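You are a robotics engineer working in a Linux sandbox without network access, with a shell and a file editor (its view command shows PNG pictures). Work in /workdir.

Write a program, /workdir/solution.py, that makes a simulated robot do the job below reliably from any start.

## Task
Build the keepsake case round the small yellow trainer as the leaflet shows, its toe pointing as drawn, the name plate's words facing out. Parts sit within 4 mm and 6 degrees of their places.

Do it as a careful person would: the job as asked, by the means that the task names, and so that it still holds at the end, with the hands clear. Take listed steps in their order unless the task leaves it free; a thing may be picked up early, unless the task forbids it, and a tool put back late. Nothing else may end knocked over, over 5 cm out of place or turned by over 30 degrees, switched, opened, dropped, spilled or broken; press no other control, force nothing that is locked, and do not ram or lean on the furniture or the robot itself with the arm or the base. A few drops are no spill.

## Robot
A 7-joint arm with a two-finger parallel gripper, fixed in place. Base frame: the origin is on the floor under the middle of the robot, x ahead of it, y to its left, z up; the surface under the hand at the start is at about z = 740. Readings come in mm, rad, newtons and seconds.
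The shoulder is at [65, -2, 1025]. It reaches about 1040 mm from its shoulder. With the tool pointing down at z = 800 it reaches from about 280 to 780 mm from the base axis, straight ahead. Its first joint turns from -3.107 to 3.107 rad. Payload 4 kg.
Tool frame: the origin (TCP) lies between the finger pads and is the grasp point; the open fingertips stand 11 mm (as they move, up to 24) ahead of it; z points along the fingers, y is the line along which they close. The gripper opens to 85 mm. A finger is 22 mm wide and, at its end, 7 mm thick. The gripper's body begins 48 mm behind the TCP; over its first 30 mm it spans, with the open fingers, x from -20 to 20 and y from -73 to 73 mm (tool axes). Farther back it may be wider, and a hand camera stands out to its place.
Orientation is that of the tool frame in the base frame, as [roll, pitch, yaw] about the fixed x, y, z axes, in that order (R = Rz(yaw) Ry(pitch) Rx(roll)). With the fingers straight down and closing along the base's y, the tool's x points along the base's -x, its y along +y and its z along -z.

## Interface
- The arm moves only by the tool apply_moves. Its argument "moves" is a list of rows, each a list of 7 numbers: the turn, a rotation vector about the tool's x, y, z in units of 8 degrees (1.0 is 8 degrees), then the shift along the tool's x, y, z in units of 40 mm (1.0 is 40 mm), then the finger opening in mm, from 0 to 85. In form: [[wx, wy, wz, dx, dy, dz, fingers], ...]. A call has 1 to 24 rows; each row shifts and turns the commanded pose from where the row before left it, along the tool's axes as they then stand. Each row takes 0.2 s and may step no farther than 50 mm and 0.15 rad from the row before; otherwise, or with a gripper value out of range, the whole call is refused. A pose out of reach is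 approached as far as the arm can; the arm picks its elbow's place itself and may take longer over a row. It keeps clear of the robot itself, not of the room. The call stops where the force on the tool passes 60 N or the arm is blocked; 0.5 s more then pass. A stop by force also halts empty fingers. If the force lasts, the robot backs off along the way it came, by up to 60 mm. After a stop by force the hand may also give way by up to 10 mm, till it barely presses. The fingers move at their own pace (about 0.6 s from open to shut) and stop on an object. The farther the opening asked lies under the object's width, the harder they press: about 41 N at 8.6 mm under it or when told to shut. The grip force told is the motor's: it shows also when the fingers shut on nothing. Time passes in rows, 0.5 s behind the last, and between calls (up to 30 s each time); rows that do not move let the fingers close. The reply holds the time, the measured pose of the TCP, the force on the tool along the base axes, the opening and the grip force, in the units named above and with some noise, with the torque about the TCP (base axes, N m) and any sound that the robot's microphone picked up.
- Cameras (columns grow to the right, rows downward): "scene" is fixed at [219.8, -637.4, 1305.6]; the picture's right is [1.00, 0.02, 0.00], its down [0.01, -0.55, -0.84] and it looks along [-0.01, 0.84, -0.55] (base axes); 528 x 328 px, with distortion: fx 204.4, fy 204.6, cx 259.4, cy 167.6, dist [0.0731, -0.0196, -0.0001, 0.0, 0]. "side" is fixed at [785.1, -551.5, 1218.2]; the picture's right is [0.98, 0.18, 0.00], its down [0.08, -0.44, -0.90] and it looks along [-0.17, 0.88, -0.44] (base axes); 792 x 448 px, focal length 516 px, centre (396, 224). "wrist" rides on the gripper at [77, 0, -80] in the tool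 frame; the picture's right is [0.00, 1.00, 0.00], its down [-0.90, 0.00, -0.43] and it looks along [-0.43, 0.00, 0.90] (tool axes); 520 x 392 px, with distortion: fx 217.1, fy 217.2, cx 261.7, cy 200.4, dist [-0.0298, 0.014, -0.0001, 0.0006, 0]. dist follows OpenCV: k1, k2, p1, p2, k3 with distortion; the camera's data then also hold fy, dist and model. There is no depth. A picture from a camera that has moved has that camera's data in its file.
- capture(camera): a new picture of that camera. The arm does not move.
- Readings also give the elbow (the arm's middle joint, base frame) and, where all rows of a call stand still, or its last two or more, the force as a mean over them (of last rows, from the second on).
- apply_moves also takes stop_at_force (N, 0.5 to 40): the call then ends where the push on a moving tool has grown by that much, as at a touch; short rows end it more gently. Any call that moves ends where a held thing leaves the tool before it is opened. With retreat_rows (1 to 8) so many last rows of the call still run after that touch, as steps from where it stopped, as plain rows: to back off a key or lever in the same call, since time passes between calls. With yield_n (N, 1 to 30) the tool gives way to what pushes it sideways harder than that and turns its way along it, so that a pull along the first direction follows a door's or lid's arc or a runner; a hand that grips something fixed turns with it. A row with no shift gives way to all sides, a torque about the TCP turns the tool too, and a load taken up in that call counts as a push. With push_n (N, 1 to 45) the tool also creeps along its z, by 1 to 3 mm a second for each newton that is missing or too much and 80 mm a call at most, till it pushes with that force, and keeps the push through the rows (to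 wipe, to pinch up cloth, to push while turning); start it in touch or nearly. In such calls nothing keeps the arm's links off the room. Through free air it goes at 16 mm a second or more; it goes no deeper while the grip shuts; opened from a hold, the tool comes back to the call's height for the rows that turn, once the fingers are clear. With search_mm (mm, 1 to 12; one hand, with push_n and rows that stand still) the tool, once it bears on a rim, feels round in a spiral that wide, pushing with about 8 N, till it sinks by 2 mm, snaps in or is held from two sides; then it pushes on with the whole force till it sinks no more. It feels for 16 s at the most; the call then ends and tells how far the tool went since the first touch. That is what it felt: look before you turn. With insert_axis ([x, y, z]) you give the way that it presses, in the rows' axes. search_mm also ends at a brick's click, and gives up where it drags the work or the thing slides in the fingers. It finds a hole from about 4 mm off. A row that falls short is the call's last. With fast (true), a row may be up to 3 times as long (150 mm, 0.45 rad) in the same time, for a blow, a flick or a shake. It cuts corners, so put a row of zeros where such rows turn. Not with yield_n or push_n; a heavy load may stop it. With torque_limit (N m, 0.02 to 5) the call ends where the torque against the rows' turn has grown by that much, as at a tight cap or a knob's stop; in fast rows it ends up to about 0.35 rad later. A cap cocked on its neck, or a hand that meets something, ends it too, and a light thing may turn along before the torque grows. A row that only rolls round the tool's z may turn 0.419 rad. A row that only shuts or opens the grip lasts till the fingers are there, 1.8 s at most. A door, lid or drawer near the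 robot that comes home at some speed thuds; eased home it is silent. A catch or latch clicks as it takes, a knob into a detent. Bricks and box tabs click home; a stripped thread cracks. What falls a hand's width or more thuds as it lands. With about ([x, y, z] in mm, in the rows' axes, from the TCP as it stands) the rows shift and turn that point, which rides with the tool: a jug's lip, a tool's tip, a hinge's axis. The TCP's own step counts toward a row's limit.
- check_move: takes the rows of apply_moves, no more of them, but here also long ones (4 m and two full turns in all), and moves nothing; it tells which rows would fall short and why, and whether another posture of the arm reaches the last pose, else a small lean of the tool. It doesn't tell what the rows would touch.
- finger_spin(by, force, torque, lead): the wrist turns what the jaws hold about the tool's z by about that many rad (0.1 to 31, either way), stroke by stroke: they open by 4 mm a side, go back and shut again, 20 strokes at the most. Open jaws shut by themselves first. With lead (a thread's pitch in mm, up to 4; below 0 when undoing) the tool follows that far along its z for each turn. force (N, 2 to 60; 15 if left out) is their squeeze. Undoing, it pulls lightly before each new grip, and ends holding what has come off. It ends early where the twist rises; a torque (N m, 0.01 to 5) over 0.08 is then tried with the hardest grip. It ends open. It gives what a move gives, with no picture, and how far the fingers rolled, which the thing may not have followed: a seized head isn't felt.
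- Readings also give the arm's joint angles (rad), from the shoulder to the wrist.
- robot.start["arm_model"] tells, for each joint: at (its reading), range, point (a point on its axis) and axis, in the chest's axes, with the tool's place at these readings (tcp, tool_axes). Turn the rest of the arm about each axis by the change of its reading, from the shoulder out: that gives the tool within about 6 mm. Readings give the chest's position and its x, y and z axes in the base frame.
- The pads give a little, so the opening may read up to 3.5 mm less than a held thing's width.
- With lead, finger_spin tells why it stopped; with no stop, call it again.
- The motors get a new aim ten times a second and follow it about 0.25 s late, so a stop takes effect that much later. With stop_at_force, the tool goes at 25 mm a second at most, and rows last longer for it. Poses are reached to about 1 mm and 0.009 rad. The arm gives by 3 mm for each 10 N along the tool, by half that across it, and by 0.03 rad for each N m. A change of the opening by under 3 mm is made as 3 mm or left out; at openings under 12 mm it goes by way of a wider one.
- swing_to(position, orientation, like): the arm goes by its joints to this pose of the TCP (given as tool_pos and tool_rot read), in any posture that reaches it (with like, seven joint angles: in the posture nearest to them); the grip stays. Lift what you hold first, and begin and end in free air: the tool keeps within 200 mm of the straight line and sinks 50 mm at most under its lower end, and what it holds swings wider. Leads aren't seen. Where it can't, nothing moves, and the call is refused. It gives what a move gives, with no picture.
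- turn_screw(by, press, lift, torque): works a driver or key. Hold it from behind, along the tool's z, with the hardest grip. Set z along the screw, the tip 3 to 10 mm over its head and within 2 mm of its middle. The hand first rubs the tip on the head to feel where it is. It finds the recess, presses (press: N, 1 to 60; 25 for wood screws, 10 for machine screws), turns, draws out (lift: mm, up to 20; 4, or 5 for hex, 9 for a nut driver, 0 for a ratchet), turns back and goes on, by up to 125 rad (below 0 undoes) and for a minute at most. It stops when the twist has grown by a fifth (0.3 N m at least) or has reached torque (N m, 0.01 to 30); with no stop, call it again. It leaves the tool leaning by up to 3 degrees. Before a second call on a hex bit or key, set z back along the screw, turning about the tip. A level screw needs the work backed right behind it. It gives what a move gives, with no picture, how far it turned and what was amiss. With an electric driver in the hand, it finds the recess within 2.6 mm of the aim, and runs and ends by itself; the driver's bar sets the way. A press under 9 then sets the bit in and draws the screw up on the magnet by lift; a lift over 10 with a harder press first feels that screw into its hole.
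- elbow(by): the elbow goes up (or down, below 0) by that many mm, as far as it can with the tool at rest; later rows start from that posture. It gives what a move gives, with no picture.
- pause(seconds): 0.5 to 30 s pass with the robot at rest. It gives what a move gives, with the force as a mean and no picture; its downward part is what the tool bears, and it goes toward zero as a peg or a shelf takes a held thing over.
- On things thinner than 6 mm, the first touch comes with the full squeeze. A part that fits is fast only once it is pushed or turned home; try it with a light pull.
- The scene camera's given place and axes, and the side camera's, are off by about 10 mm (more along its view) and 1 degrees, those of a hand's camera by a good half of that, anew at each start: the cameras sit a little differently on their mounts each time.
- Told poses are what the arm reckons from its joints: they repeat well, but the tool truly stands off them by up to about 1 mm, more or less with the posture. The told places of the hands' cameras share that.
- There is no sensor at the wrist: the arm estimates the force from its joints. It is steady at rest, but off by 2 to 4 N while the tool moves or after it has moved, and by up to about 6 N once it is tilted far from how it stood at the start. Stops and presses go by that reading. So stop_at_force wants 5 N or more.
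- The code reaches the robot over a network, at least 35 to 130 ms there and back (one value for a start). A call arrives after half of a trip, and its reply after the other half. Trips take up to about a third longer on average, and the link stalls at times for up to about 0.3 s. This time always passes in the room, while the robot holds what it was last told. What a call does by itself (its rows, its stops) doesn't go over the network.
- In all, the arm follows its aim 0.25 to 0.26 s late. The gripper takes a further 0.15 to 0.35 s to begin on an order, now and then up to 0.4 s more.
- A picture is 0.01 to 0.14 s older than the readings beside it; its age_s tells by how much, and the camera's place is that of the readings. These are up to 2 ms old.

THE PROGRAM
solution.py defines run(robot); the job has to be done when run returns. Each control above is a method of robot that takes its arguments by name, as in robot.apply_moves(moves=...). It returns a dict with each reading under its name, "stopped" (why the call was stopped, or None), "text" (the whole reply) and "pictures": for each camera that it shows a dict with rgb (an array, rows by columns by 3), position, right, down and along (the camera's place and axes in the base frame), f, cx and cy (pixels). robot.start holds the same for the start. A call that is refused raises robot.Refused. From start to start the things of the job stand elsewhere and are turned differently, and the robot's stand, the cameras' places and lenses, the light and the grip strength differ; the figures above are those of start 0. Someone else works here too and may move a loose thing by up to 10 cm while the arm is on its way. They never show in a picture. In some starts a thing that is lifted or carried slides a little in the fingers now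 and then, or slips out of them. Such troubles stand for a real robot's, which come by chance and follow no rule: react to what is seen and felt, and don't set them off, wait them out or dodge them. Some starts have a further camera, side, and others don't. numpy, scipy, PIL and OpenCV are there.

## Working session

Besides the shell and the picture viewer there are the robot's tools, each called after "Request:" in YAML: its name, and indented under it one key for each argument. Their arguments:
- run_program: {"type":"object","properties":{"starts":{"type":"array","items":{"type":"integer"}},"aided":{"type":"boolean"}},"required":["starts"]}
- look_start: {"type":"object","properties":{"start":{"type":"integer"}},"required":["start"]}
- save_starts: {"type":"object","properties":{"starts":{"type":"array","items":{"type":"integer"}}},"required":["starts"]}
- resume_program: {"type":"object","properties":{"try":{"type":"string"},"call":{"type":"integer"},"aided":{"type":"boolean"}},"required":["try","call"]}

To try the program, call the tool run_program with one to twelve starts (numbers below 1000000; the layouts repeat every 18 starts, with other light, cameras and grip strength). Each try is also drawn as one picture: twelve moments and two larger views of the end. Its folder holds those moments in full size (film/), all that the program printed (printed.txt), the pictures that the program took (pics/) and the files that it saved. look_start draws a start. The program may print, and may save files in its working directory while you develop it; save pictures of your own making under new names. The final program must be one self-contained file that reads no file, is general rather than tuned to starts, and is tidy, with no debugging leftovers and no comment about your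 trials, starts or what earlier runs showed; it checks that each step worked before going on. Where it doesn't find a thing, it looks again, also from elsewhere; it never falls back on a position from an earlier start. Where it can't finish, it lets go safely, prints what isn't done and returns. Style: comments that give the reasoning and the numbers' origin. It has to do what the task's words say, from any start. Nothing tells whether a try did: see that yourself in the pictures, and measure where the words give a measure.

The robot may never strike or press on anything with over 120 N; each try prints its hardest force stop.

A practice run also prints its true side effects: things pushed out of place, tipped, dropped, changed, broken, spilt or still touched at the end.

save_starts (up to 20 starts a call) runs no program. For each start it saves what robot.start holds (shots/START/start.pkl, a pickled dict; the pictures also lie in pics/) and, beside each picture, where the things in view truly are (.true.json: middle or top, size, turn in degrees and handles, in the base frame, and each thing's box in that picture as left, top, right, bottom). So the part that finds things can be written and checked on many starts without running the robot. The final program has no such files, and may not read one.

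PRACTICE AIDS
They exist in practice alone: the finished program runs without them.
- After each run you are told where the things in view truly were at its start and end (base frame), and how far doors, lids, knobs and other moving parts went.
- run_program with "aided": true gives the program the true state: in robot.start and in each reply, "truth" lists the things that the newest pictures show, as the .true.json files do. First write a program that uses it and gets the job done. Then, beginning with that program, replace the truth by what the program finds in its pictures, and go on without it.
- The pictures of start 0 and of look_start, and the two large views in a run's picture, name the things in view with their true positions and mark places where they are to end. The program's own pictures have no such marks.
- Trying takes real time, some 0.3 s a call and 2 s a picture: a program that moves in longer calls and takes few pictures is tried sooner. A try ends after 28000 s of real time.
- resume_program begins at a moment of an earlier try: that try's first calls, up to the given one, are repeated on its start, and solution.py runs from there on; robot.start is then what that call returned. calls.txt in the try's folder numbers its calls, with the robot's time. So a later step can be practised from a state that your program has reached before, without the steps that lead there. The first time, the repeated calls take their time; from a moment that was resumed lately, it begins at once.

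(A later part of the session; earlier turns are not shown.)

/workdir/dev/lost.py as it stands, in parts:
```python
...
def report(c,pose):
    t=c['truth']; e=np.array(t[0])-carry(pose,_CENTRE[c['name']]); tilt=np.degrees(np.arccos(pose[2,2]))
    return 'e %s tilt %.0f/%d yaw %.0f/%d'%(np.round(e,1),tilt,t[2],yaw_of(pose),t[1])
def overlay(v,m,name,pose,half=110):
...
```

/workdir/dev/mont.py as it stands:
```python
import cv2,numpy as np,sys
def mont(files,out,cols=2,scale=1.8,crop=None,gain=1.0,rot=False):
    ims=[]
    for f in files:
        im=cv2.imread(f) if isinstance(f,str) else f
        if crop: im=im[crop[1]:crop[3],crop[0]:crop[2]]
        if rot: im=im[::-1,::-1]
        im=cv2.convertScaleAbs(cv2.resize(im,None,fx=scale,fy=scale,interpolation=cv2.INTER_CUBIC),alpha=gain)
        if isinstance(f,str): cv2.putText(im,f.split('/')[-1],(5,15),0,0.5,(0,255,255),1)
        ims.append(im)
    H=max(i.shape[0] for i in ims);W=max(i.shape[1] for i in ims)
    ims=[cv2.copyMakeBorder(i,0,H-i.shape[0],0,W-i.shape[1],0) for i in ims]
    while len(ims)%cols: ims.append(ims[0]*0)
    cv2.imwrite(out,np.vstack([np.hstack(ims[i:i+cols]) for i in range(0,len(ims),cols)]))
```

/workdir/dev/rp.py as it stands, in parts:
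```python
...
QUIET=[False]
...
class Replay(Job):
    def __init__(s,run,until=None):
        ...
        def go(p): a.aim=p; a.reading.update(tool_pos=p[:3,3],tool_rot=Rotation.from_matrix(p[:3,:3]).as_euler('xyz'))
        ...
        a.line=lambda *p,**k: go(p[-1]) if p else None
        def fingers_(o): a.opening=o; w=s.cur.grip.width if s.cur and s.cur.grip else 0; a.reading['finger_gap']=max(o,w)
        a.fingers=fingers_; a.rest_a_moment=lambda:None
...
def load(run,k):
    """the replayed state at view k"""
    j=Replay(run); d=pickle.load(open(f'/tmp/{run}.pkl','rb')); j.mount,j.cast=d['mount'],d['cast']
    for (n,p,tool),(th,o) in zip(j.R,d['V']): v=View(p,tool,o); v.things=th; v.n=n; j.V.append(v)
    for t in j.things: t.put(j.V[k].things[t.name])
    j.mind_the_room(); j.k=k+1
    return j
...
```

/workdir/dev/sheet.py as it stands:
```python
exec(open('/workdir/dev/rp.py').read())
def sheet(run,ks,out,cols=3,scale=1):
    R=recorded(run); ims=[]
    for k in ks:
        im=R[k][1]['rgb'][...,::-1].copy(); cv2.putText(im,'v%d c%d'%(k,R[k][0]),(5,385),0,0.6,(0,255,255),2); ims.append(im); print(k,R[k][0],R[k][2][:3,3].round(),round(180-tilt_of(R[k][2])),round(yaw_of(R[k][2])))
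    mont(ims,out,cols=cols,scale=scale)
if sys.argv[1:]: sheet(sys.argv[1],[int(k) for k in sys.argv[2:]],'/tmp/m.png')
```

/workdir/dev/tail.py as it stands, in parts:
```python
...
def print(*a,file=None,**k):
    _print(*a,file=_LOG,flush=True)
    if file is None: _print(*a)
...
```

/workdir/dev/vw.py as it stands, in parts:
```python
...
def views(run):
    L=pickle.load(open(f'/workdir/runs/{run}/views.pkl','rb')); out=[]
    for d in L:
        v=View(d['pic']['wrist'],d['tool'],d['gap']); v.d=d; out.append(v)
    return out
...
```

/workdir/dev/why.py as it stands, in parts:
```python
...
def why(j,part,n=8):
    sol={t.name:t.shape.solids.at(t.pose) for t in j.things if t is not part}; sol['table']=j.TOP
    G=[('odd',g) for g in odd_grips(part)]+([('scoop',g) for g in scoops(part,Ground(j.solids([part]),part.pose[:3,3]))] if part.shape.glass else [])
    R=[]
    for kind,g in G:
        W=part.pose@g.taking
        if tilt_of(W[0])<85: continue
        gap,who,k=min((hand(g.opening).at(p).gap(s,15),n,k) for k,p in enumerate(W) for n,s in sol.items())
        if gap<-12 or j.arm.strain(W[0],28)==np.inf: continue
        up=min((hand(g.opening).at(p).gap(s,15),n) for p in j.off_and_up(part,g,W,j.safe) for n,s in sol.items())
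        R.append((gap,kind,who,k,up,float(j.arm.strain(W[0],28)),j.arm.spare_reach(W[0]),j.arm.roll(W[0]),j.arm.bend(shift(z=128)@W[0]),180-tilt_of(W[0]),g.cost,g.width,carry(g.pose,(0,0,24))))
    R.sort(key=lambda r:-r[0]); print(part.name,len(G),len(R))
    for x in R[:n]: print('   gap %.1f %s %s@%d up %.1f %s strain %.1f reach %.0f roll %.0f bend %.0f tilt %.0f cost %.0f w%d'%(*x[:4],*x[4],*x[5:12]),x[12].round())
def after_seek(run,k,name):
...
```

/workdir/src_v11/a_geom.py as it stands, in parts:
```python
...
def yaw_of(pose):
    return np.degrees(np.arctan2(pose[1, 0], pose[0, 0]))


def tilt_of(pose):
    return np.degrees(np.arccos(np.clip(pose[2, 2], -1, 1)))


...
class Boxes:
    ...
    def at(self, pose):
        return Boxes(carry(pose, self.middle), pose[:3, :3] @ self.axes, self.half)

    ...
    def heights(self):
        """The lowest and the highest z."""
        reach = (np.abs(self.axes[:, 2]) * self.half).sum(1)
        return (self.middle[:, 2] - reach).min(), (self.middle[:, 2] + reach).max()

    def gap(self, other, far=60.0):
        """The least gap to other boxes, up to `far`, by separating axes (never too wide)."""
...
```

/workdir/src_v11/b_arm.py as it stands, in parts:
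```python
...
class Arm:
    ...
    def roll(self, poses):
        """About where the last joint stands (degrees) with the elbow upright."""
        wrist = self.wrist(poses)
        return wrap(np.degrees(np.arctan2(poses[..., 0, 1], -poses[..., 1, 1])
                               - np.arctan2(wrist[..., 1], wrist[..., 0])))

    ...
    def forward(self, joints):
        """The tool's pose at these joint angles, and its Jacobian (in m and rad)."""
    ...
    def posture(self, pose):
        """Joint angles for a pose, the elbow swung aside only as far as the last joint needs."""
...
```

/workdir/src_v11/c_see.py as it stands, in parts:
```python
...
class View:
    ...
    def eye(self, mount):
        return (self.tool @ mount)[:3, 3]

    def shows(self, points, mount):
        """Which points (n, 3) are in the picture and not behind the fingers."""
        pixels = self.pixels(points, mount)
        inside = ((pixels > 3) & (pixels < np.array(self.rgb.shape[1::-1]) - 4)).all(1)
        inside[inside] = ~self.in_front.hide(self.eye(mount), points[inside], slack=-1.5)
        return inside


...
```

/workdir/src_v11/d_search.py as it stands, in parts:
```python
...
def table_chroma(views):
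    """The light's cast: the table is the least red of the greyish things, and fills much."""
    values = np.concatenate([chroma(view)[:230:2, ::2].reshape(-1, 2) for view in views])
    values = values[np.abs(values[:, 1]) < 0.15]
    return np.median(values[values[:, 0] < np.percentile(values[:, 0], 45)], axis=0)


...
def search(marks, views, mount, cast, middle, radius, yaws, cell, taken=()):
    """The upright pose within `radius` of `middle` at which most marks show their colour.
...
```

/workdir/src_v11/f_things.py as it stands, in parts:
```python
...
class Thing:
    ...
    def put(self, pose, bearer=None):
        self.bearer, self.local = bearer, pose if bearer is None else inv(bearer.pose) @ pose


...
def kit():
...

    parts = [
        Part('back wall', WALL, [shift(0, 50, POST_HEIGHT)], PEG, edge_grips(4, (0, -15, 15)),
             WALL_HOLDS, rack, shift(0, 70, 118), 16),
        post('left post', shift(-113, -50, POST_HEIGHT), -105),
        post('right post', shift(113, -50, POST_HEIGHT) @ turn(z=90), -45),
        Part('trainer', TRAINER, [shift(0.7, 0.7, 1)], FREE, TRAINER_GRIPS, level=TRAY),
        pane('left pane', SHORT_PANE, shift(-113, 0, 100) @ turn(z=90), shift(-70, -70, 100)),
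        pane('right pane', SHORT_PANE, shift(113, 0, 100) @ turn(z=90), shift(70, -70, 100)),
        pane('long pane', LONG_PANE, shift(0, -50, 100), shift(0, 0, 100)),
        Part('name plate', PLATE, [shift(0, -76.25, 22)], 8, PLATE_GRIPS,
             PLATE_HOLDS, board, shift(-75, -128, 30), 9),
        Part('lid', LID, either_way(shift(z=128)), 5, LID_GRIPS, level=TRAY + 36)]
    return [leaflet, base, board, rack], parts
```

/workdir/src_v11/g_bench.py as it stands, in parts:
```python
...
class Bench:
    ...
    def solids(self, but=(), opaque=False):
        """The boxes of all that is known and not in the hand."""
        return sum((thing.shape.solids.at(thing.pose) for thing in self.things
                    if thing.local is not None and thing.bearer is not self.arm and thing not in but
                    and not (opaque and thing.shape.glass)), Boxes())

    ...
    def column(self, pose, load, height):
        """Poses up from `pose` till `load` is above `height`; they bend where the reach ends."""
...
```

View /tmp/m.png

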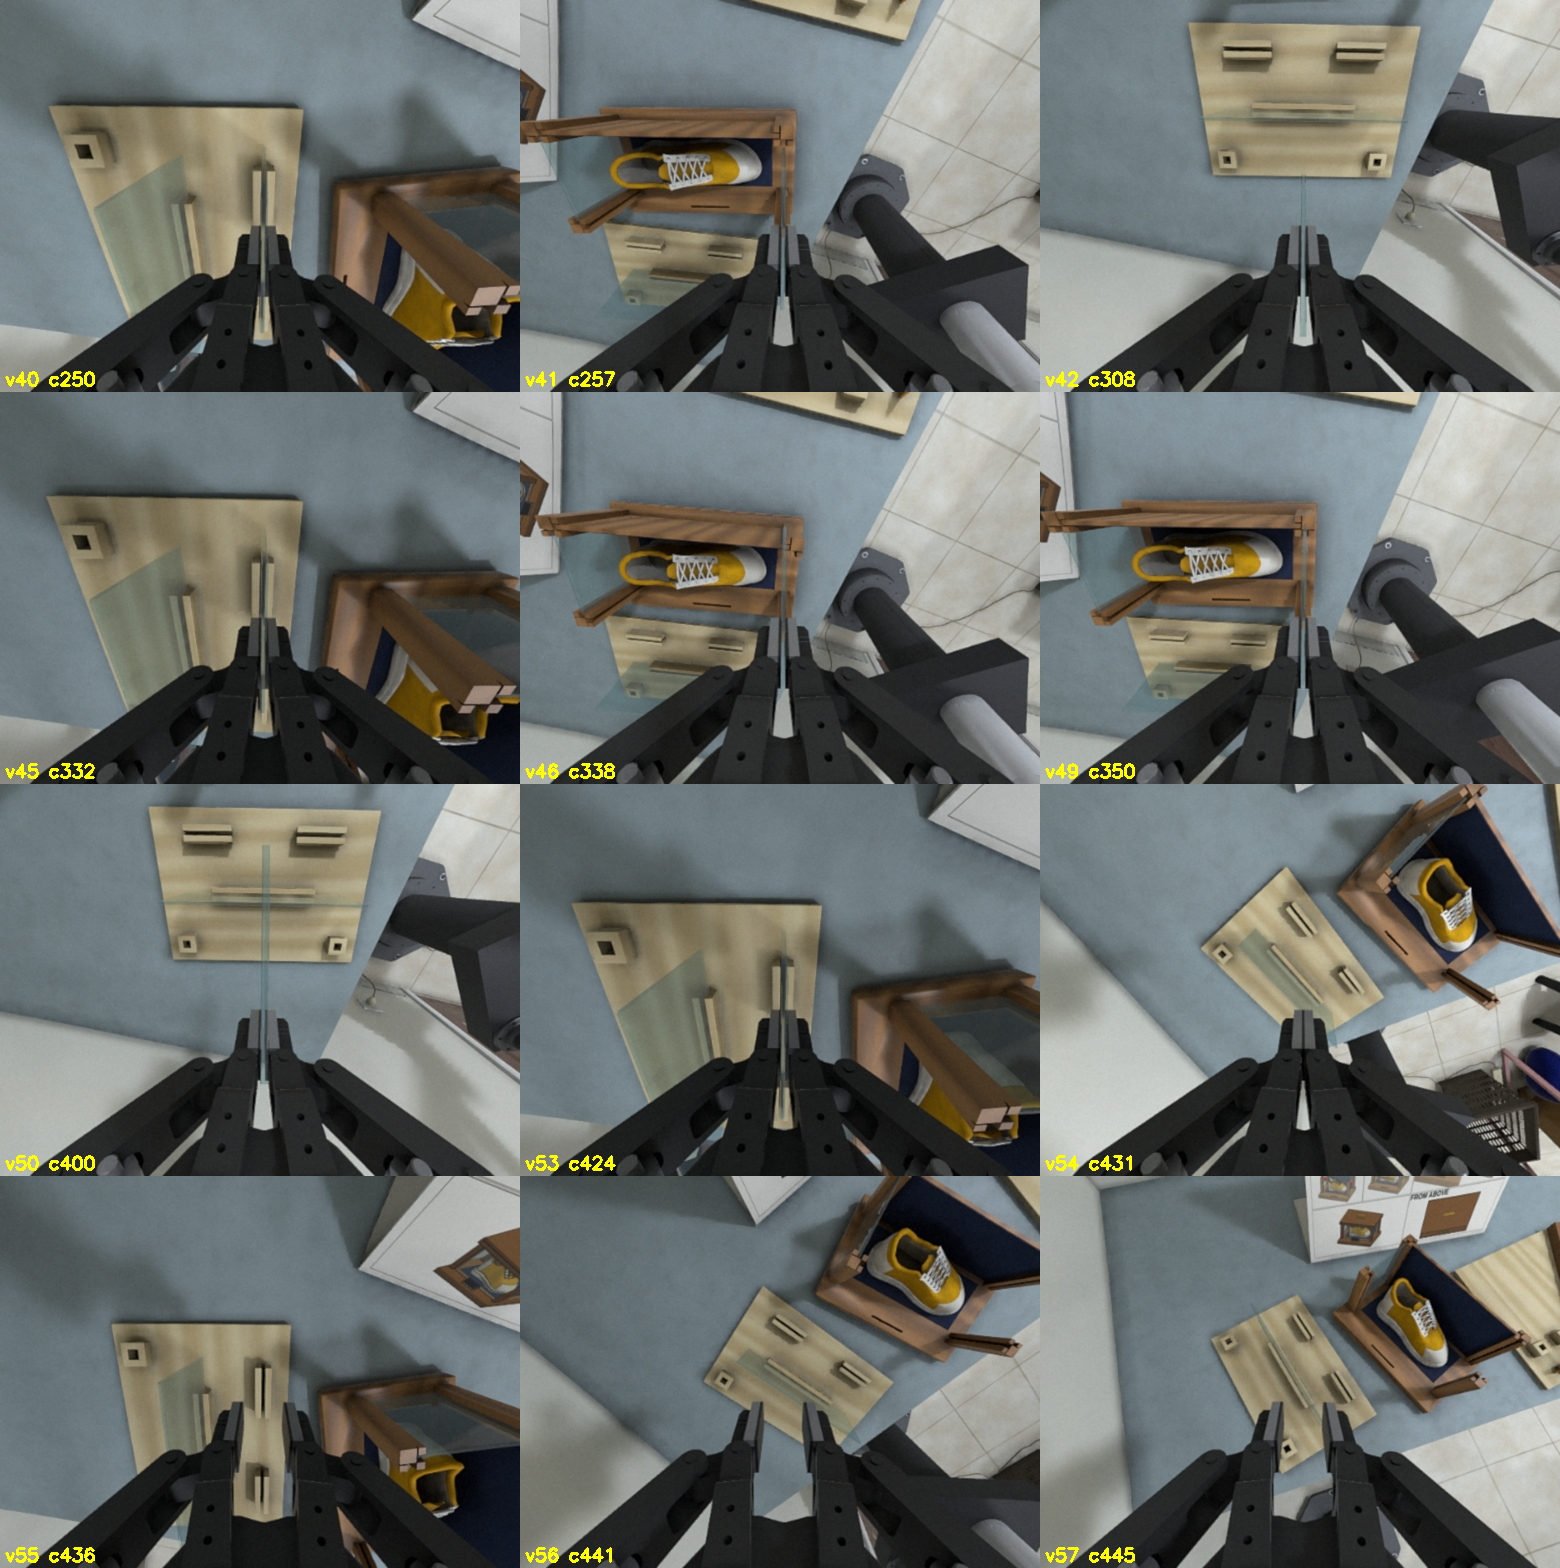

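```bash
cd /workdir && python3 - <<'EOF'
L=[l.split() for l in open('/workdir/runs/038_start129/calls.txt')]
caps=[i for i,l in enumerate(L) if l[3]=='capture']
for a,b in ((40,41),(45,46),(53,54),(41,42)):
    if b==42: print([ (l[0],l[1],l[3][:5]) for l in L[caps[b]-6:caps[b]+12]]); continue
    print([ (l[0],l[1],l[3][:5]) for l in L[caps[a]:caps[b]+1]])
L=[l.split() for l in open('/workdir/runs/035_start111/calls.txt')]
caps=[i for i,l in enumerate(L) if l[3]=='capture']
for a,b in ((40,41),(45,46)): print([ (l[0],l[1],l[3][:5]) for l in L[caps[a]:caps[b]+1]])
EOF
cat > /tmp/t4.py <<'EOF'
exec(open('/workdir/dev/rp.py').read())
j=load('038_start129',45); a=j.arm; part=j.parts[5]; QUIET[0]=True
t0,t1=j.V[45].tool,j.V[46].tool
part.grip=part.grips[0]; part.put(j.V[45].things['right pane']); j.go(t0); part.put(part.pose,a); a.reading['finger_gap']=3
load_=j.load(); up=j.column(t0,load_,j.safe+10)[-1]; dn=j.column(t1,load_,j.safe+10)[-1]
q0,q1=a.posture(up),a.posture(dn); print(j.safe,q0,q1,a.roll(up),a.roll(dn))
for s in np.linspace(0,1,21):
    p=a.forward(q0+(q1-q0)*s)[0]; b=part.shape.solids.at(p@part.local); print('%.2f'%s,p[:3,3].round(),'tilt %.0f'%(180-tilt_of(p)),'yaw %.0f'%yaw_of(p),'low %.0f gap %.0f'%(b.heights[0],load_.at(p).gap(j.solids())))
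EOF
python3 /tmp/t4.py; grep -E 'TRUTH NEW|refused|confirm: base' runs/035_start111/log.txt | cut -c1-200 | tail -22
```

```text
[('216', '420.7', 'captu'), ('217', '422.6', 'apply'), ('218', '425.2', 'apply'), ('219', '428.9', 'swing'), ('220', '430.4', 'apply'), ('221', '431.4', 'pause'), ('222', '431.4', 'captu')]
[('292', '567.2', 'captu'), ('293', '569.2', 'apply'), ('294', '571.7', 'apply'), ('295', '575.5', 'swing'), ('296', '576.9', 'apply'), ('297', '577.9', 'pause'), ('298', '578.0', 'captu')]
[('379', '730.9', 'captu'), ('380', '732.9', 'apply'), ('381', '735.8', 'apply'), ('382', '737.9', 'swing'), ('383', '738.9', 'apply'), ('384', '740.8', 'swing'), ('385', '741.8', 'pause'), ('386', '741.8', 'captu')]
[('264', '509.9', 'pause'), ('265', '511.8', 'apply'), ('266', '514.6', 'apply'), ('267', '516.7', 'apply'), ('268', '519.6', 'swing'), ('269', '520.7', 'pause'), ('270', '520.7', 'captu'), ('271', '526.6', 'swing'), ('272', '530.9', 'apply'), ('273', '533.5', 'apply'), ('274', '534.5', 'pause'), ('275', '537.6', 'apply'), ('276', '540.2', 'apply'), ('277', '541.3', 'apply'), ('278', '543.3', 'apply'), ('279', '544.4', 'apply'), ('280', '549.9', 'swing'), ('281', '550.9', 'pause')]
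[('216', '426.6', 'captu'), ('217', '428.6', 'apply'), ('218', '431.2', 'apply'), ('219', '434.9', 'swing'), ('220', '436.4', 'apply'), ('221', '437.4', 'pause'), ('222', '437.5', 'captu')]
[('283', '534.2', 'captu'), ('284', '536.2', 'apply'), ('285', '538.8', 'apply'), ('286', '542.5', 'swing'), ('287', '543.9', 'apply'), ('288', '545.0', 'pause'), ('289', '545.0', 'captu')]
892.0 [ 0.83  0.99 -0.    0.44 -0.    1.72  0.2 ] [ 0.42  0.57  0.    1.26  0.    1.31 -0.86] 11.207958600371143 -49.23873277879508
0.00 [506. 489. 990.] tilt 0 yaw 59 low 902 gap 60
0.05 [513. 477. 991.] tilt 0 yaw 55 low 903 gap 60
0.10 [520. 465. 992.] tilt 0 yaw 50 low 904 gap 60
0.15 [526. 452. 993.] tilt 0 yaw 46 low 905 gap 46
0.20 [531. 439. 994.] tilt 0 yaw 42 low 906 gap 44
0.25 [537. 426. 995.] tilt 0 yaw 38 low 907 gap 45
0.30 [541. 412. 995.] tilt 0 yaw 34 low 907 gap 45
0.35 [545. 399. 996.] tilt 0 yaw 29 low 908 gap 46
0.40 [549. 385. 996.] tilt 0 yaw 25 low 908 gap 46
0.45 [551. 371. 996.] tilt 0 yaw 21 low 908 gap 46
0.50 [554. 357. 996.] tilt 0 yaw 17 low 908 gap 56
0.55 [556. 343. 996.] tilt 0 yaw 13 low 908 gap 58
0.60 [557. 329. 996.] tilt 0 yaw 8 low 908 gap 49
0.65 [557. 315. 996.] tilt 0 yaw 4 low 908 gap 48
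0.70 [557. 301. 995.] tilt 0 yaw 0 low 907 gap 48
0.75 [557. 287. 995.] tilt 0 yaw -4 low 907 gap 45
0.80 [556. 273. 994.] tilt 0 yaw -8 low 906 gap 44
0.85 [554. 259. 993.] tilt 0 yaw -12 low 905 gap 43
0.90 [552. 245. 992.] tilt 0 yaw -17 low 904 gap 42
0.95 [549. 231. 991.] tilt 0 yaw -21 low 903 gap 41
1.00 [545. 217. 990.] tilt 0 yaw -25 low 902 gap 40
 231.3 v20 confirm: base {sup 0.98/0.98 n234 d [ 0.  -0.   0.4  0.   0.  -0.1] ±[0.1 0.1 0.1 0.  0.  0.1] TRUE-EST[-0.4 0.1 -0.9 yaw -0.0 tilt 0]}
 264.7 v24 confirm: base {sup 1.00/1.00 n139 d [ 0.1 -0.2 -0.   0.   0.   0. ] ±[0.1 0.1 0.2 0.  0.  0.1] TRUE-EST[-0.5 0.3 -0.5 yaw -0.0 tilt 0]}
   TRUTH NEW grooved post [504.0, 237.0, 804.0] -25.0 0 was [505.0, 237.0, 835.0] -25.0
 282.6 v25 confirm: base {sup 1.00/0.99 n216 d [-0.1  0.5  0.6  0.   0.   0.1] ±[0.1 0.1 0.1 0.  0.  0.1] TRUE-EST[-0.5 -0.1 -1.1 yaw -0.2 tilt 0]}
 329.1 v30 confirm: base {sup 0.99/0.96 n145 d [ 0.2 -0.4 -0.   0.   0.  -0.1] ±[0.1 0.1 0.2 0.  0.  0.1] TRUE-EST[-0.6 0.3 -0.5 yaw -0.1 tilt 0]}
   TRUTH NEW small yellow trainer [598.0, 318.0, 797.0] -115.0 0 was [597.0, 319.0, 852.0] -115.0
 354.7 v32 confirm: base {sup 0.99/0.99 n200 d [ 0.1 -0.1  0.3  0.   0.   0. ] ±[0.1 0.1 0.2 0.  0.  0.1] TRUE-EST[-0.7 0.3 -0.8 yaw -0.1 tilt 0]}
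 387.8 v36 confirm: base {sup 0.94/0.85 n175 d [-0.  -0.1  0.4  0.   0.  -0.1] ±[0.2 0.1 0.2 0.  0.  0.1] TRUE-EST[-0.7 0.5 -0.9 yaw -0.0 tilt 0]}
   TRUTH NEW short pane [646.0, 421.0, 810.0] -25.0 0 was [644.0, 420.0, 930.0] -25.0
 407.3 v37 confirm: base {sup 0.93/0.83 n200 d [0.1 0.4 0.4 0.  0.  0.1] ±[0.1 0.1 0.2 0.  0.  0.1] TRUE-EST[-0.8 0.1 -0.9 yaw -0.1 tilt 0]}
 437.4 v41 confirm: base {sup 0.96/0.91 n171 d [-0.4 -0.2 -0.1  0.   0.   0. ] ±[0.1 0.1 0.2 0.  0.  0.1] TRUE-EST[-0.4 0.3 -0.4 yaw -0.1 tilt 0]}
   TRUTH NEW short pane [511.0, 504.0, 799.0] 58.0 4 was [368.0, 507.0, 952.0] -32.0
 545.0 v46 confirm: base {sup 0.95/0.95 n167 d [0.3 0.1 0.  0.  0.  0. ] ±[0.1 0.1 0.2 0.  0.  0.1] TRUE-EST[-0.7 0.1 -0.5 yaw -0.2 tilt 0]}
   TRUTH NEW short pane [550.0, 215.0, 810.0] -25.0 0 was [550.0, 215.0, 924.0] -25.0
 563.1 v47 confirm: base {sup 0.91/0.78 n200 d [-0.1 -0.1  0.4  0.   0.  -0.1] ±[0.1 0.1 0.2 0.  0.  0.1] TRUE-EST[-0.5 0.2 -0.9 yaw -0.1 tilt 0]}
 591.8 v51 confirm: base {sup 0.92/0.87 n192 d [ 0.   0.  -0.2  0.   0.   0. ] ±[0.1 0.1 0.2 0.  0.  0.1] TRUE-EST[-0.6 0.2 -0.3 yaw -0.1 tilt 0]}
   TRUTH NEW long pane [552.0, 340.0, 810.0] 65.0 0 was [552.0, 340.0, 929.0] 65.0
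 614.7 v52 confirm: base {sup 0.88/0.78 n200 d [ 0.2  0.   0.6  0.   0.  -0.1] ±[0.1 0.1 0.2 0.  0.  0.1] TRUE-EST[-0.8 0.2 -1.1 yaw -0.1 tilt 0]}
 663.6 v56 confirm: base {sup 0.88/0.87 n153 d [-0.2  0.1  0.4  0.   0.   0.1] ±[0.1 0.  0.1 0.  0.  0. ] TRUE-EST[-0.6 0.1 -0.9 yaw -0.2 tilt 0]}
   TRUTH NEW name plate [528.0, 350.0, 767.0] -115.0 0 was [528.0, 350.0, 793.0] -115.0
 677.4 v57 confirm: base {sup 0.83/0.76 n175 d [-0.1 -0.1  0.2  0.   0.   0.1] ±[0.1 0.1 0.2 0.  0.  0.1] TRUE-EST[-0.5 0.2 -0.7 yaw -0.2 tilt 0]}
   TRUTH NEW oak case lid [597.0, 318.0, 870.0] -115.0 0 was [598.0, 318.0, 894.0] -115.0
```

```bash
cd /workdir && grep -h -E ' far: (trainer|lid)' runs/*/log.txt runs/*/printed.txt 2>/dev/null | cut -c1-170; grep -H -E 'slipped: (trainer|lid)' runs/*/log.txt | cut -c1-200; echo; grep -H -E 'felt: \w+ pane' runs/0[23]*/log.txt | awk '{h=$(NF-3)} {print}' | sed -e 's/runs.//' -e 's/.log.txt:/ /' | python3 -c "
import sys,re
for l in sys.stdin:
    m=re.search(r'\] (-?[\d.]+) \[',l)
    if m and float(m[1])>9 and l[:3] in('022','023','031','034'): print(l.strip()[:110])
"; cat dev/drop.py dev/exp_rec.py
```

```text
 382.3 v38 far: trainer [452.6 168.3 973.7] ([530.0, 104.0, 765.0], 28.0, 96)
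 352.7 v37 far: trainer [449.8 449.2 966.6] ([464.0, 346.0, 785.0], -29.0, 97)
 490.5 v53 far: lid [583.2 380.3 947.9] ([614.0, 370.0, 777.0], -68.0, 4)
 327.2 v37 far: trainer [565.5 319.9 972.5] ([661.0, 319.0, 784.0], 46.0, 27)
 379.9 v40 far: lid [667.7 241.3 950.7] ([718.0, 268.0, 803.0], -57.0, 20)
runs/018_start1/log.txt: 347.5 v34 slipped: trainer [517.19 208.34 907.26   0.33  -0.85  31.68] [645.53  82.17 749.54   0.     0.    53.14]
runs/018_start13/log.txt: 322.5 v33 slipped: trainer [507.46 400.34 900.5    1.93  -1.19 -40.36] [660.06 292.79 749.29   0.     0.    46.74]
runs/018_start13/log.txt: 463.5 v49 slipped: lid [585.56 381.54 945.82   0.94   0.96 117.47] [821.31 142.98 783.01   3.71   2.12  85.94]
runs/018_start22/log.txt: 298.5 v33 slipped: trainer [619.08 372.77 905.23   0.43  -0.09  46.13] [746.45 280.13 749.56   0.     0.    52.23]
runs/018_start5/log.txt: 351.9 v36 slipped: lid [669.23 242.09 948.7    3.51   0.86 115.04] [805.78  48.84 784.77   3.55   0.14  79.71]
runs/023_start58/log.txt: 829.3 v62 slipped: lid [747.22 218.15 942.99   2.14   0.54  30.71] [822.61  72.62 782.41   2.9    0.68  42.13]
runs/034_start105/log.txt: 732.9 v62 slipped: lid [689.9   58.78 813.57  -0.25  -0.24  59.7 ] [689.65  57.78 785.27  -0.4   -0.19  59.45]

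022_start49  468.0 v43 felt: long pane [0 0] 12.3 [ 0.   0.  -1.2]
022_start54  424.1 v39 felt: left pane [0 0] 100.4 [-1.4 -0.6 -1.5]
022_start54  430.9 v39 felt: left pane [ 0 -6] 102.9 [-0.6 -0.8 -2.2]
022_start54  437.5 v39 felt: left pane [0 0] 100.7 [-2.3 -2.4  0. ]
022_start54  444.0 v39 felt: left pane [1.3 0. ] 100.5 [-0.2  0.6 -1.2]
022_start54  450.4 v39 felt: left pane [0.65 1.13] 100.8 [-2.  -0.3 -0.6]
022_start54  457.0 v39 felt: left pane [-0.65  1.13] 100.4 [-2.3 -1.1 -0.2]
022_start54  463.5 v39 felt: left pane [-1.3  0. ] 100.5 [-0.5 -0.4 -0.7]
022_start54  469.9 v39 felt: left pane [-0.65 -1.13] 100.4 [-1.9 -0.3  1. ]
022_start54  476.3 v39 felt: left pane [ 0.65 -1.13] 100.7 [ 0.2 -0.2 -0.6]
022_start54  482.7 v39 felt: left pane [2.6 0. ] 101.2 [-2.1  0.1  2.2]
022_start54  489.1 v39 felt: left pane [2.1  1.53] 102.2 [-0.8 -0.4  1.3]
022_start54  495.6 v39 felt: left pane [0.8  2.47] 101.7 [-1.5 -0.6  0.5]
022_start54  502.1 v39 felt: left pane [-0.8   2.47] 101.4 [-2.1 -1.9 -0.4]
022_start54  508.6 v39 felt: left pane [-2.1   1.53] 101.1 [-1.5 -0.1 -0.5]
022_start54  515.1 v39 felt: left pane [-2.6  0. ] 100.1 [-1.1 -1.1  1.2]
022_start54  521.8 v39 felt: left pane [-2.1  -1.53] 100.1 [-1.1  2.5  0.6]
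022_start54  528.5 v39 felt: left pane [-0.8  -2.47] 100.2 [-2.5 -0.9  0.6]
022_start54  535.2 v39 felt: left pane [ 0.8  -2.47] 100.4 [-0.4  0.2  0.3]
022_start54  542.0 v39 felt: left pane [ 2.1  -1.53] 100.7 [-1.4 -1.1  2.7]
022_start54  553.9 v40 felt: left pane [0 0] 99.5 [-0.1 -1.2  3.1]
022_start54  560.7 v40 felt: left pane [ 0 -6] 101.1 [ 0.  -1.4  0.4]
022_start54  567.6 v40 felt: left pane [0 0] 99.9 [-0.9 -0.8  0.4]
022_start54  574.3 v40 felt: left pane [1.3 0. ] 99.9 [-3.   1.4  1.4]
022_start54  580.7 v40 felt: left pane [0.65 1.13] 99.6 [-1.3 -1.1  0.3]
022_start54  587.2 v40 felt: left pane [-0.65  1.13] 99.4 [-1.9 -1.6  1.3]
022_start54  593.7 v40 felt: left pane [-1.3  0. ] 99.1 [-2.9 -0.1  1. ]
022_start54  600.2 v40 felt: left pane [-0.65 -1.13] 99.4 [-3.9 -0.9 -0.9]
022_start54  606.8 v40 felt: left pane [ 0.65 -1.13] 99.6 [-0.9 -1.2  0.6]
022_start54  613.3 v40 felt: left pane [2.6 0. ] 99.8 [-0.6 -0.9  2.3]
022_start54  619.7 v40 felt: left pane [2.1  1.53] 100.4 [-1.3  0.8  0.7]
022_start54  626.1 v40 felt: left pane [0.8  2.47] 99.9 [-2.2 -0.7 -0.2]
022_start54  632.6 v40 felt: left pane [-0.8   2.47] 100.3 [-1.  -0.8  0.2]
022_start54  639.1 v40 felt: left pane [-2.1   1.53] 98.8 [-2.   1.1  1.2]
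022_start54  645.6 v40 felt: left pane [-2.6  0. ] 98.8 [0.3 0.3 1.2]
022_start54  652.0 v40 felt: left pane [-2.1  -1.53] 99.0 [-1.1  0.1  0.1]
022_start54  658.6 v40 felt: left pane [-0.8  -2.47] 100.4 [-1.4 -0.3  2.4]
022_start54  665.4 v40 felt: left pane [ 0.8  -2.47] 100.9 [-0.6  0.5 -0.1]
022_start54  672.0 v40 felt: left pane [ 2.1  -1.53] 99.6 [-2.3  0.  -1.1]
022_start54  692.0 v40 felt: left pane [0 0] 17.2 [-2.6 -2.6  0.5]
022_start54  698.1 v40 felt: left pane [ 0 -6] 34.8 [-2.4  0.8  0.1]
023_start58  495.6 v43 felt: right pane [0 0] 99.8 [-1.8  0.2  2.4]
023_start58  502.5 v43 felt: right pane [ 0 -6] 99.9 [-1.8 -2.3  2.2]
023_start58  509.4 v43 felt: right pane [0 0] 98.4 [-0.2  1.1  2.7]
023_start58  515.8 v43 felt: right pane [0.  1.5] 98.5 [-1.5 -0.7  2.9]
023_start58  522.2 v43 felt: right pane [-0.  -1.5] 98.3 [-2.4  0.4  4.6]
023_start58  529.7 v43 felt: right pane [1.3  0.75] 96.7 [-1.5  0.   2.5]
023_start58  537.0 v43 felt: right pane [-1.3  -0.75] 94.8 [-0.3 -0.3  0.9]
023_start58  543.5 v43 felt: right pane [-1.3   0.75] 94.3 [-1.1 -0.3  2. ]
023_start58  550.3 v43 felt: right pane [ 1.3  -0.75] 95.1 [-2.9 -1.8  4.5]
023_start58  569.4 v43 felt: right pane [0 0] 32.1 [-2.9 -1.4  4.6]
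023_start58  578.5 v43 felt: right pane [ 0 -6] 29.7 [-1.5 -0.4  2.2]
023_start58  584.1 v43 felt: right pane [0 0] 16.8 [-2.7  1.8  3.3]
023_start58  692.9 v52 felt: long pane [0 0] 20.8 [-2.1 -2.2  5.8]
023_start58  704.0 v52 felt: long pane [ 0 -6] 122.9 [-1.8  0.8  1.5]
023_start62  386.2 v35 felt: left pane [0 0] 19.4 [-1.   0.7  1.3]
034_start106  793.4 v64 felt: long pane [0 0] 29.1 [-0.7 -0.4  2.9]
034_start106  804.4 v64 felt: long pane [ 0 -6] 131.1 [-0.5 -1.1  2.7]

# ---- practice only: emulate a slip by opening the fingers on the way
_rng=None; _armed={}
_swing=Arm.swing
def _swing2(self,pose,joints,halvings=3):
    job=_D['job']; held=job.held
    if held is None or not _armed.get(held.name): return _swing(self,pose,joints,halvings)
    f=_armed[held.name].pop(0); f=f*f*(3-2*f); q0=np.array(self.reading['joint angles'])
    n=int(np.linalg.norm((pose-self.aim)[:3,3])/25)+int(np.abs(joints-q0).max()/.14)+2
    c0=self.aim[:3,3]-self.forward(q0)[0][:3,3]; c1=pose[:3,3]-self.forward(joints)[0][:3,3]
    P=[shift(*(c0*(1-t)+c1*t))@self.forward(q0+(joints-q0)*t)[0] for t in np.linspace(0,1,n+1)[1:]]
    k=max(0,min(int(f*n)-2,n-2))
    if k: self.line(*P[:k],speed=200)
    self.opening=held.grip.width+14; self.line(*P[k:k+4],speed=150)
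    print('DROP',held.name,round(f,2)); self.reading=dict(self.reading,stopped='the held thing left the tool')
    self.aim=self.pose
    return self.reading['stopped']
Arm.swing=_swing2
_travel=Bench.travel
def _travel2(self,goal):
    held=self.held
    if held and _armed.get(held.name) and _armed[held.name][0]<0:
        f=-_armed[held.name].pop(0); arm=self.arm; P=self.column(arm.aim,self.load(),self.safe+10); k=max(1,int(f*(len(P)-1)))
        arm.line(*P[1:k+1]); arm.opening=held.grip.width+14; arm.line(shift(z=20)@arm.aim); arm.rest_a_moment()
        print('DROP',held.name,-round(f,2)); self.checked('the held thing left the tool')
    return _travel(self,goal)
Bench.travel=_travel2

def _run(robot):
    job=Job(robot); job.survey()
    rng=np.random.default_rng(int(abs(robot.start['tool_pos'][0]*1000)))
    names=KINDS[rng.integers(len(KINDS))]
    for name in names: _armed[name]=[min(1,rng.uniform(.1,1.2)) if rng.random()>UP else -rng.uniform(.2,1)]
    last=max(k for k,p in enumerate(job.parts) if p.name in names)
    to_do=list(job.parts[:last+1])
    while to_do:
        part=to_do[0]
        try:
            job.build_in(part)
            if part.name in names: print('IN',part.name)
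            to_do[:1]=job.disturbed()
        except Stuck as t:
            print('STUCK',part.name,t); job.stand_clear(); to_do.pop(0); part.lost_at=None
            if job.held or part.shape is WALL: return
    job.stand_clear()
```

```bash
cd /workdir
cat dev/shoe3d.py | head -40; cat dev/off.py; cat > /tmp/t5.py <<'EOF'
exec(open('/workdir/dev/vw.py').read())
S=[]
for r in sorted(glob.glob('/workdir/runs/0[123]*/views.pkl')):
    run=r.split('/')[-2]
    if int(run[:3])<15: continue
    V=views(run)
    if len(V)<9: continue
    cast=table_chroma(V[:4]) if int(run[:3]) not in(36,37,29,30,33) else None
    if cast is None: continue
    for k,v in enumerate(V):
        d=v.d
        if k<8 or d['held'] or 'trainer' not in d['things']: continue
        T=[t for t in d['truth'] or [] if t['name']=='small yellow trainer']
        if not T: continue
        t=T[0]; p=d['things']['trainer']; c=np.array(t['centre'])
        dist=np.linalg.norm(v.eye(d['mount'])-c)
        if dist<330 and v.shows(c[None],d['mount'])[0]:
            S.append(dict(run=run,k=k,pic=d['pic']['wrist'],tool=d['tool'],gap=d['gap'],mount=d['mount'],things=d['things'],truth=t,cast=cast,dist=dist))
print(len(S),sum(s['truth']['tilt']>5 for s in S)); pickle.dump(S,open('/tmp/shoe.pkl','wb'))
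for s in S:
    if s['truth']['tilt']>5: print(s['run'],s['k'],s['truth'])
EOF
python3 /tmp/t5.py | cut -c1-220
```

```text
from load5 import *
log=pickle.load(open('runs/008_start1/log.pkl','rb'))
vs=[V(log[f'shoe{i}']['pictures']['wrist']) for i in range(12)]+[VS[f'board{i}'] for i in (7,8,9,2,4)]+[V(log['shoe_open']['pictures']['wrist'])]
o=np.array([646,81,749.]); R=Rz(np.radians(53))
g=np.stack(np.meshgrid(np.arange(-86,86,1.),np.arange(-34,35,1.),np.arange(5,76,1.),indexing='ij'),-1).reshape(-1,3)
X=g@R.T+o; cnt=np.zeros(len(X)); ims=[]
for v in vs:
    im=cv2.resize(v.rgb,None,fx=3,fy=3,interpolation=cv2.INTER_CUBIC).astype(np.float32)
    sat=(im[...,0]-im[...,2])/(im[...,0]+1)
    yel=((sat>0.45)&(im[...,1]>0.6*im[...,0])).astype(np.uint8)
    strong=((sat>0.8)&(im[...,0]>60)).astype(np.uint8); wh=((sat<0.17)&(sat>-0.03)&(im[...,0]>90)).astype(np.uint8)
    e=(cv2.morphologyEx(yel,cv2.MORPH_GRADIENT,np.ones((2,2)))>0)&(cv2.dilate(strong,np.ones((11,11)))>0)&(cv2.dilate(wh,np.ones((11,11)))>0)
    dt=cv2.distanceTransform((~e).astype(np.uint8),cv2.DIST_L2,5)/3
    uv=v.proj(X,m)*3+1.5
    cnt+=np.exp(-(map_coordinates(dt,[uv[:,1],uv[:,0]],order=1,cval=9)/1.0)**2)
C=cnt.reshape(172,69,71)
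pickle.dump(C,open('dev/shoeC.pkl','wb'))
def show(A,xr,yr):
    im=cv2.resize(np.clip((A.T[::-1]-3)*28,0,255).astype(np.uint8),None,fx=6,fy=6,interpolation=cv2.INTER_NEAREST)
    return grid(np.dstack([im]*3),(xr[0]-.5,xr[1]+.5),(yr[0]-.5,yr[1]+.5),1/6,10)
mont([show(C.max(2),(-86,85),(-34,34)),show(C[:,34:].max(1),(-86,85),(5,75)),show(C[:,:34].max(1),(-86,85),(5,75))],'pics/a.png',cols=1,scale=1)
import sys,pickle,glob,os,numpy as np,cv2,time
sys.path.insert(0,'/workdir'); sys.path.insert(0,'/workdir/dev')
np.set_printoptions(precision=2,suppress=True,linewidth=200)
exec(''.join(open(f).read() for f in sorted(glob.glob('/workdir/src/[a-z]_*.py'))))
from mont import mont
def pose_of(r):
    p=shift(*r['tool_pos']); p[:3,:3]=Rotation.from_euler('xyz',r['tool_rot']).as_matrix(); return p
def load(run):
    log=pickle.load(open(f'/workdir/runs/{run}/log.pkl','rb')); V={}; truth={}
    for k,r in log.items():
        if 'wrist' not in r['pictures']: continue
        V[k]=View(r['pictures']['wrist'],pose_of(r['last']),r['last']['finger_gap']); V[k].truth=r.get('truth')
    return V
import json
def truth(s):
    T={}
    for f in glob.glob(f'/workdir/shots/{s}/**/*.true.json',recursive=True):
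        d=json.load(open(f)); d=d if isinstance(d,list) else d.get('things',d)
        for t in d:
            L=T.setdefault(t['name'],[])
            if not any(u['centre']==t['centre'] for u in L): L.append(t)
    out={}
    P=lambda t,z: shift(t['centre'][0],t['centre'][1],z)@turn(z=t['yaw'])
    out['base']=P(T['oak case base'][0],760)@shift(y=10.6)
    out['wall']=P(T['case back wall'][0],867); out['rack']=out['wall']@shift(0,-70,-118)
    out['plate']=P(T['name plate'][0],779); out['board']=out['plate']@shift(75,128,-30)
    out['shoe']=P(T['small yellow trainer'][0],749); out['lid']=P(T['oak case lid'][0],T['oak case lid'][0]['centre'][2]+18)
    out['posts']=[P(t,867) for t in T['grooved post']]; out['shorts']=[P(t,849) for t in T['short pane']]; out['long']=P(T['long pane'][0],849)
    if 'leaflet' in T: out['leaflet']=P(T['leaflet'][0],740)
    return out
def draw(fit,scale=3,pad=25,only=None):
    ims=[]
    for i,tr in enumerate(fit.traces(1.5)):
        if only is not None and i not in only or len(tr.points)<3: continue
        off,there=tr.nearest(fit.LEAST); lo=np.maximum(tr.pixels.min(0)-pad,0).astype(int); hi=(tr.pixels.max(0)+pad).astype(int)
        im=cv2.convertScaleAbs(cv2.resize(tr.view.rgb[lo[1]:hi[1],lo[0]:hi[0],::-1],None,fx=scale,fy=scale,interpolation=cv2.INTER_CUBIC),alpha=1.25)
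        for p,o,t in zip(tr.pixels,off,there):
            q=((p-lo+.5)*scale-.5).round().astype(int); cv2.circle(im,tuple(int(x) for x in q),1,(0,255,0) if t and abs(o)<.8 else (0,0,255),-1)
        ims.append(im)
    return ims
def calib(V,T,keys=('cal','survey'),M=None,oth=Boxes()):
    vs=[v for k,v in V.items() if k.startswith(keys)]; M=M0 if M is None else M
    f=Fit(BASE.edges[:4],BASE.solids,T,oth,vs,M,T,(10,10,0,0,0,3),reaches=(24,16,10,6,3),mount_spread=(6,6,6,.7,.7,.7))
    f=Fit(BASE.edges,BASE.solids,f.pose,oth,vs,f.mount,f.pose,(10,10,0,0,0,3),mount_spread=(6,6,6,.7,.7,.7))
    return f,vs
_s=pickle.load(open('/workdir/shots/1/start.pkl','rb')); M0=told_mount(_s['pictures']['wrist'],pose_of(_s))
1066 0
```

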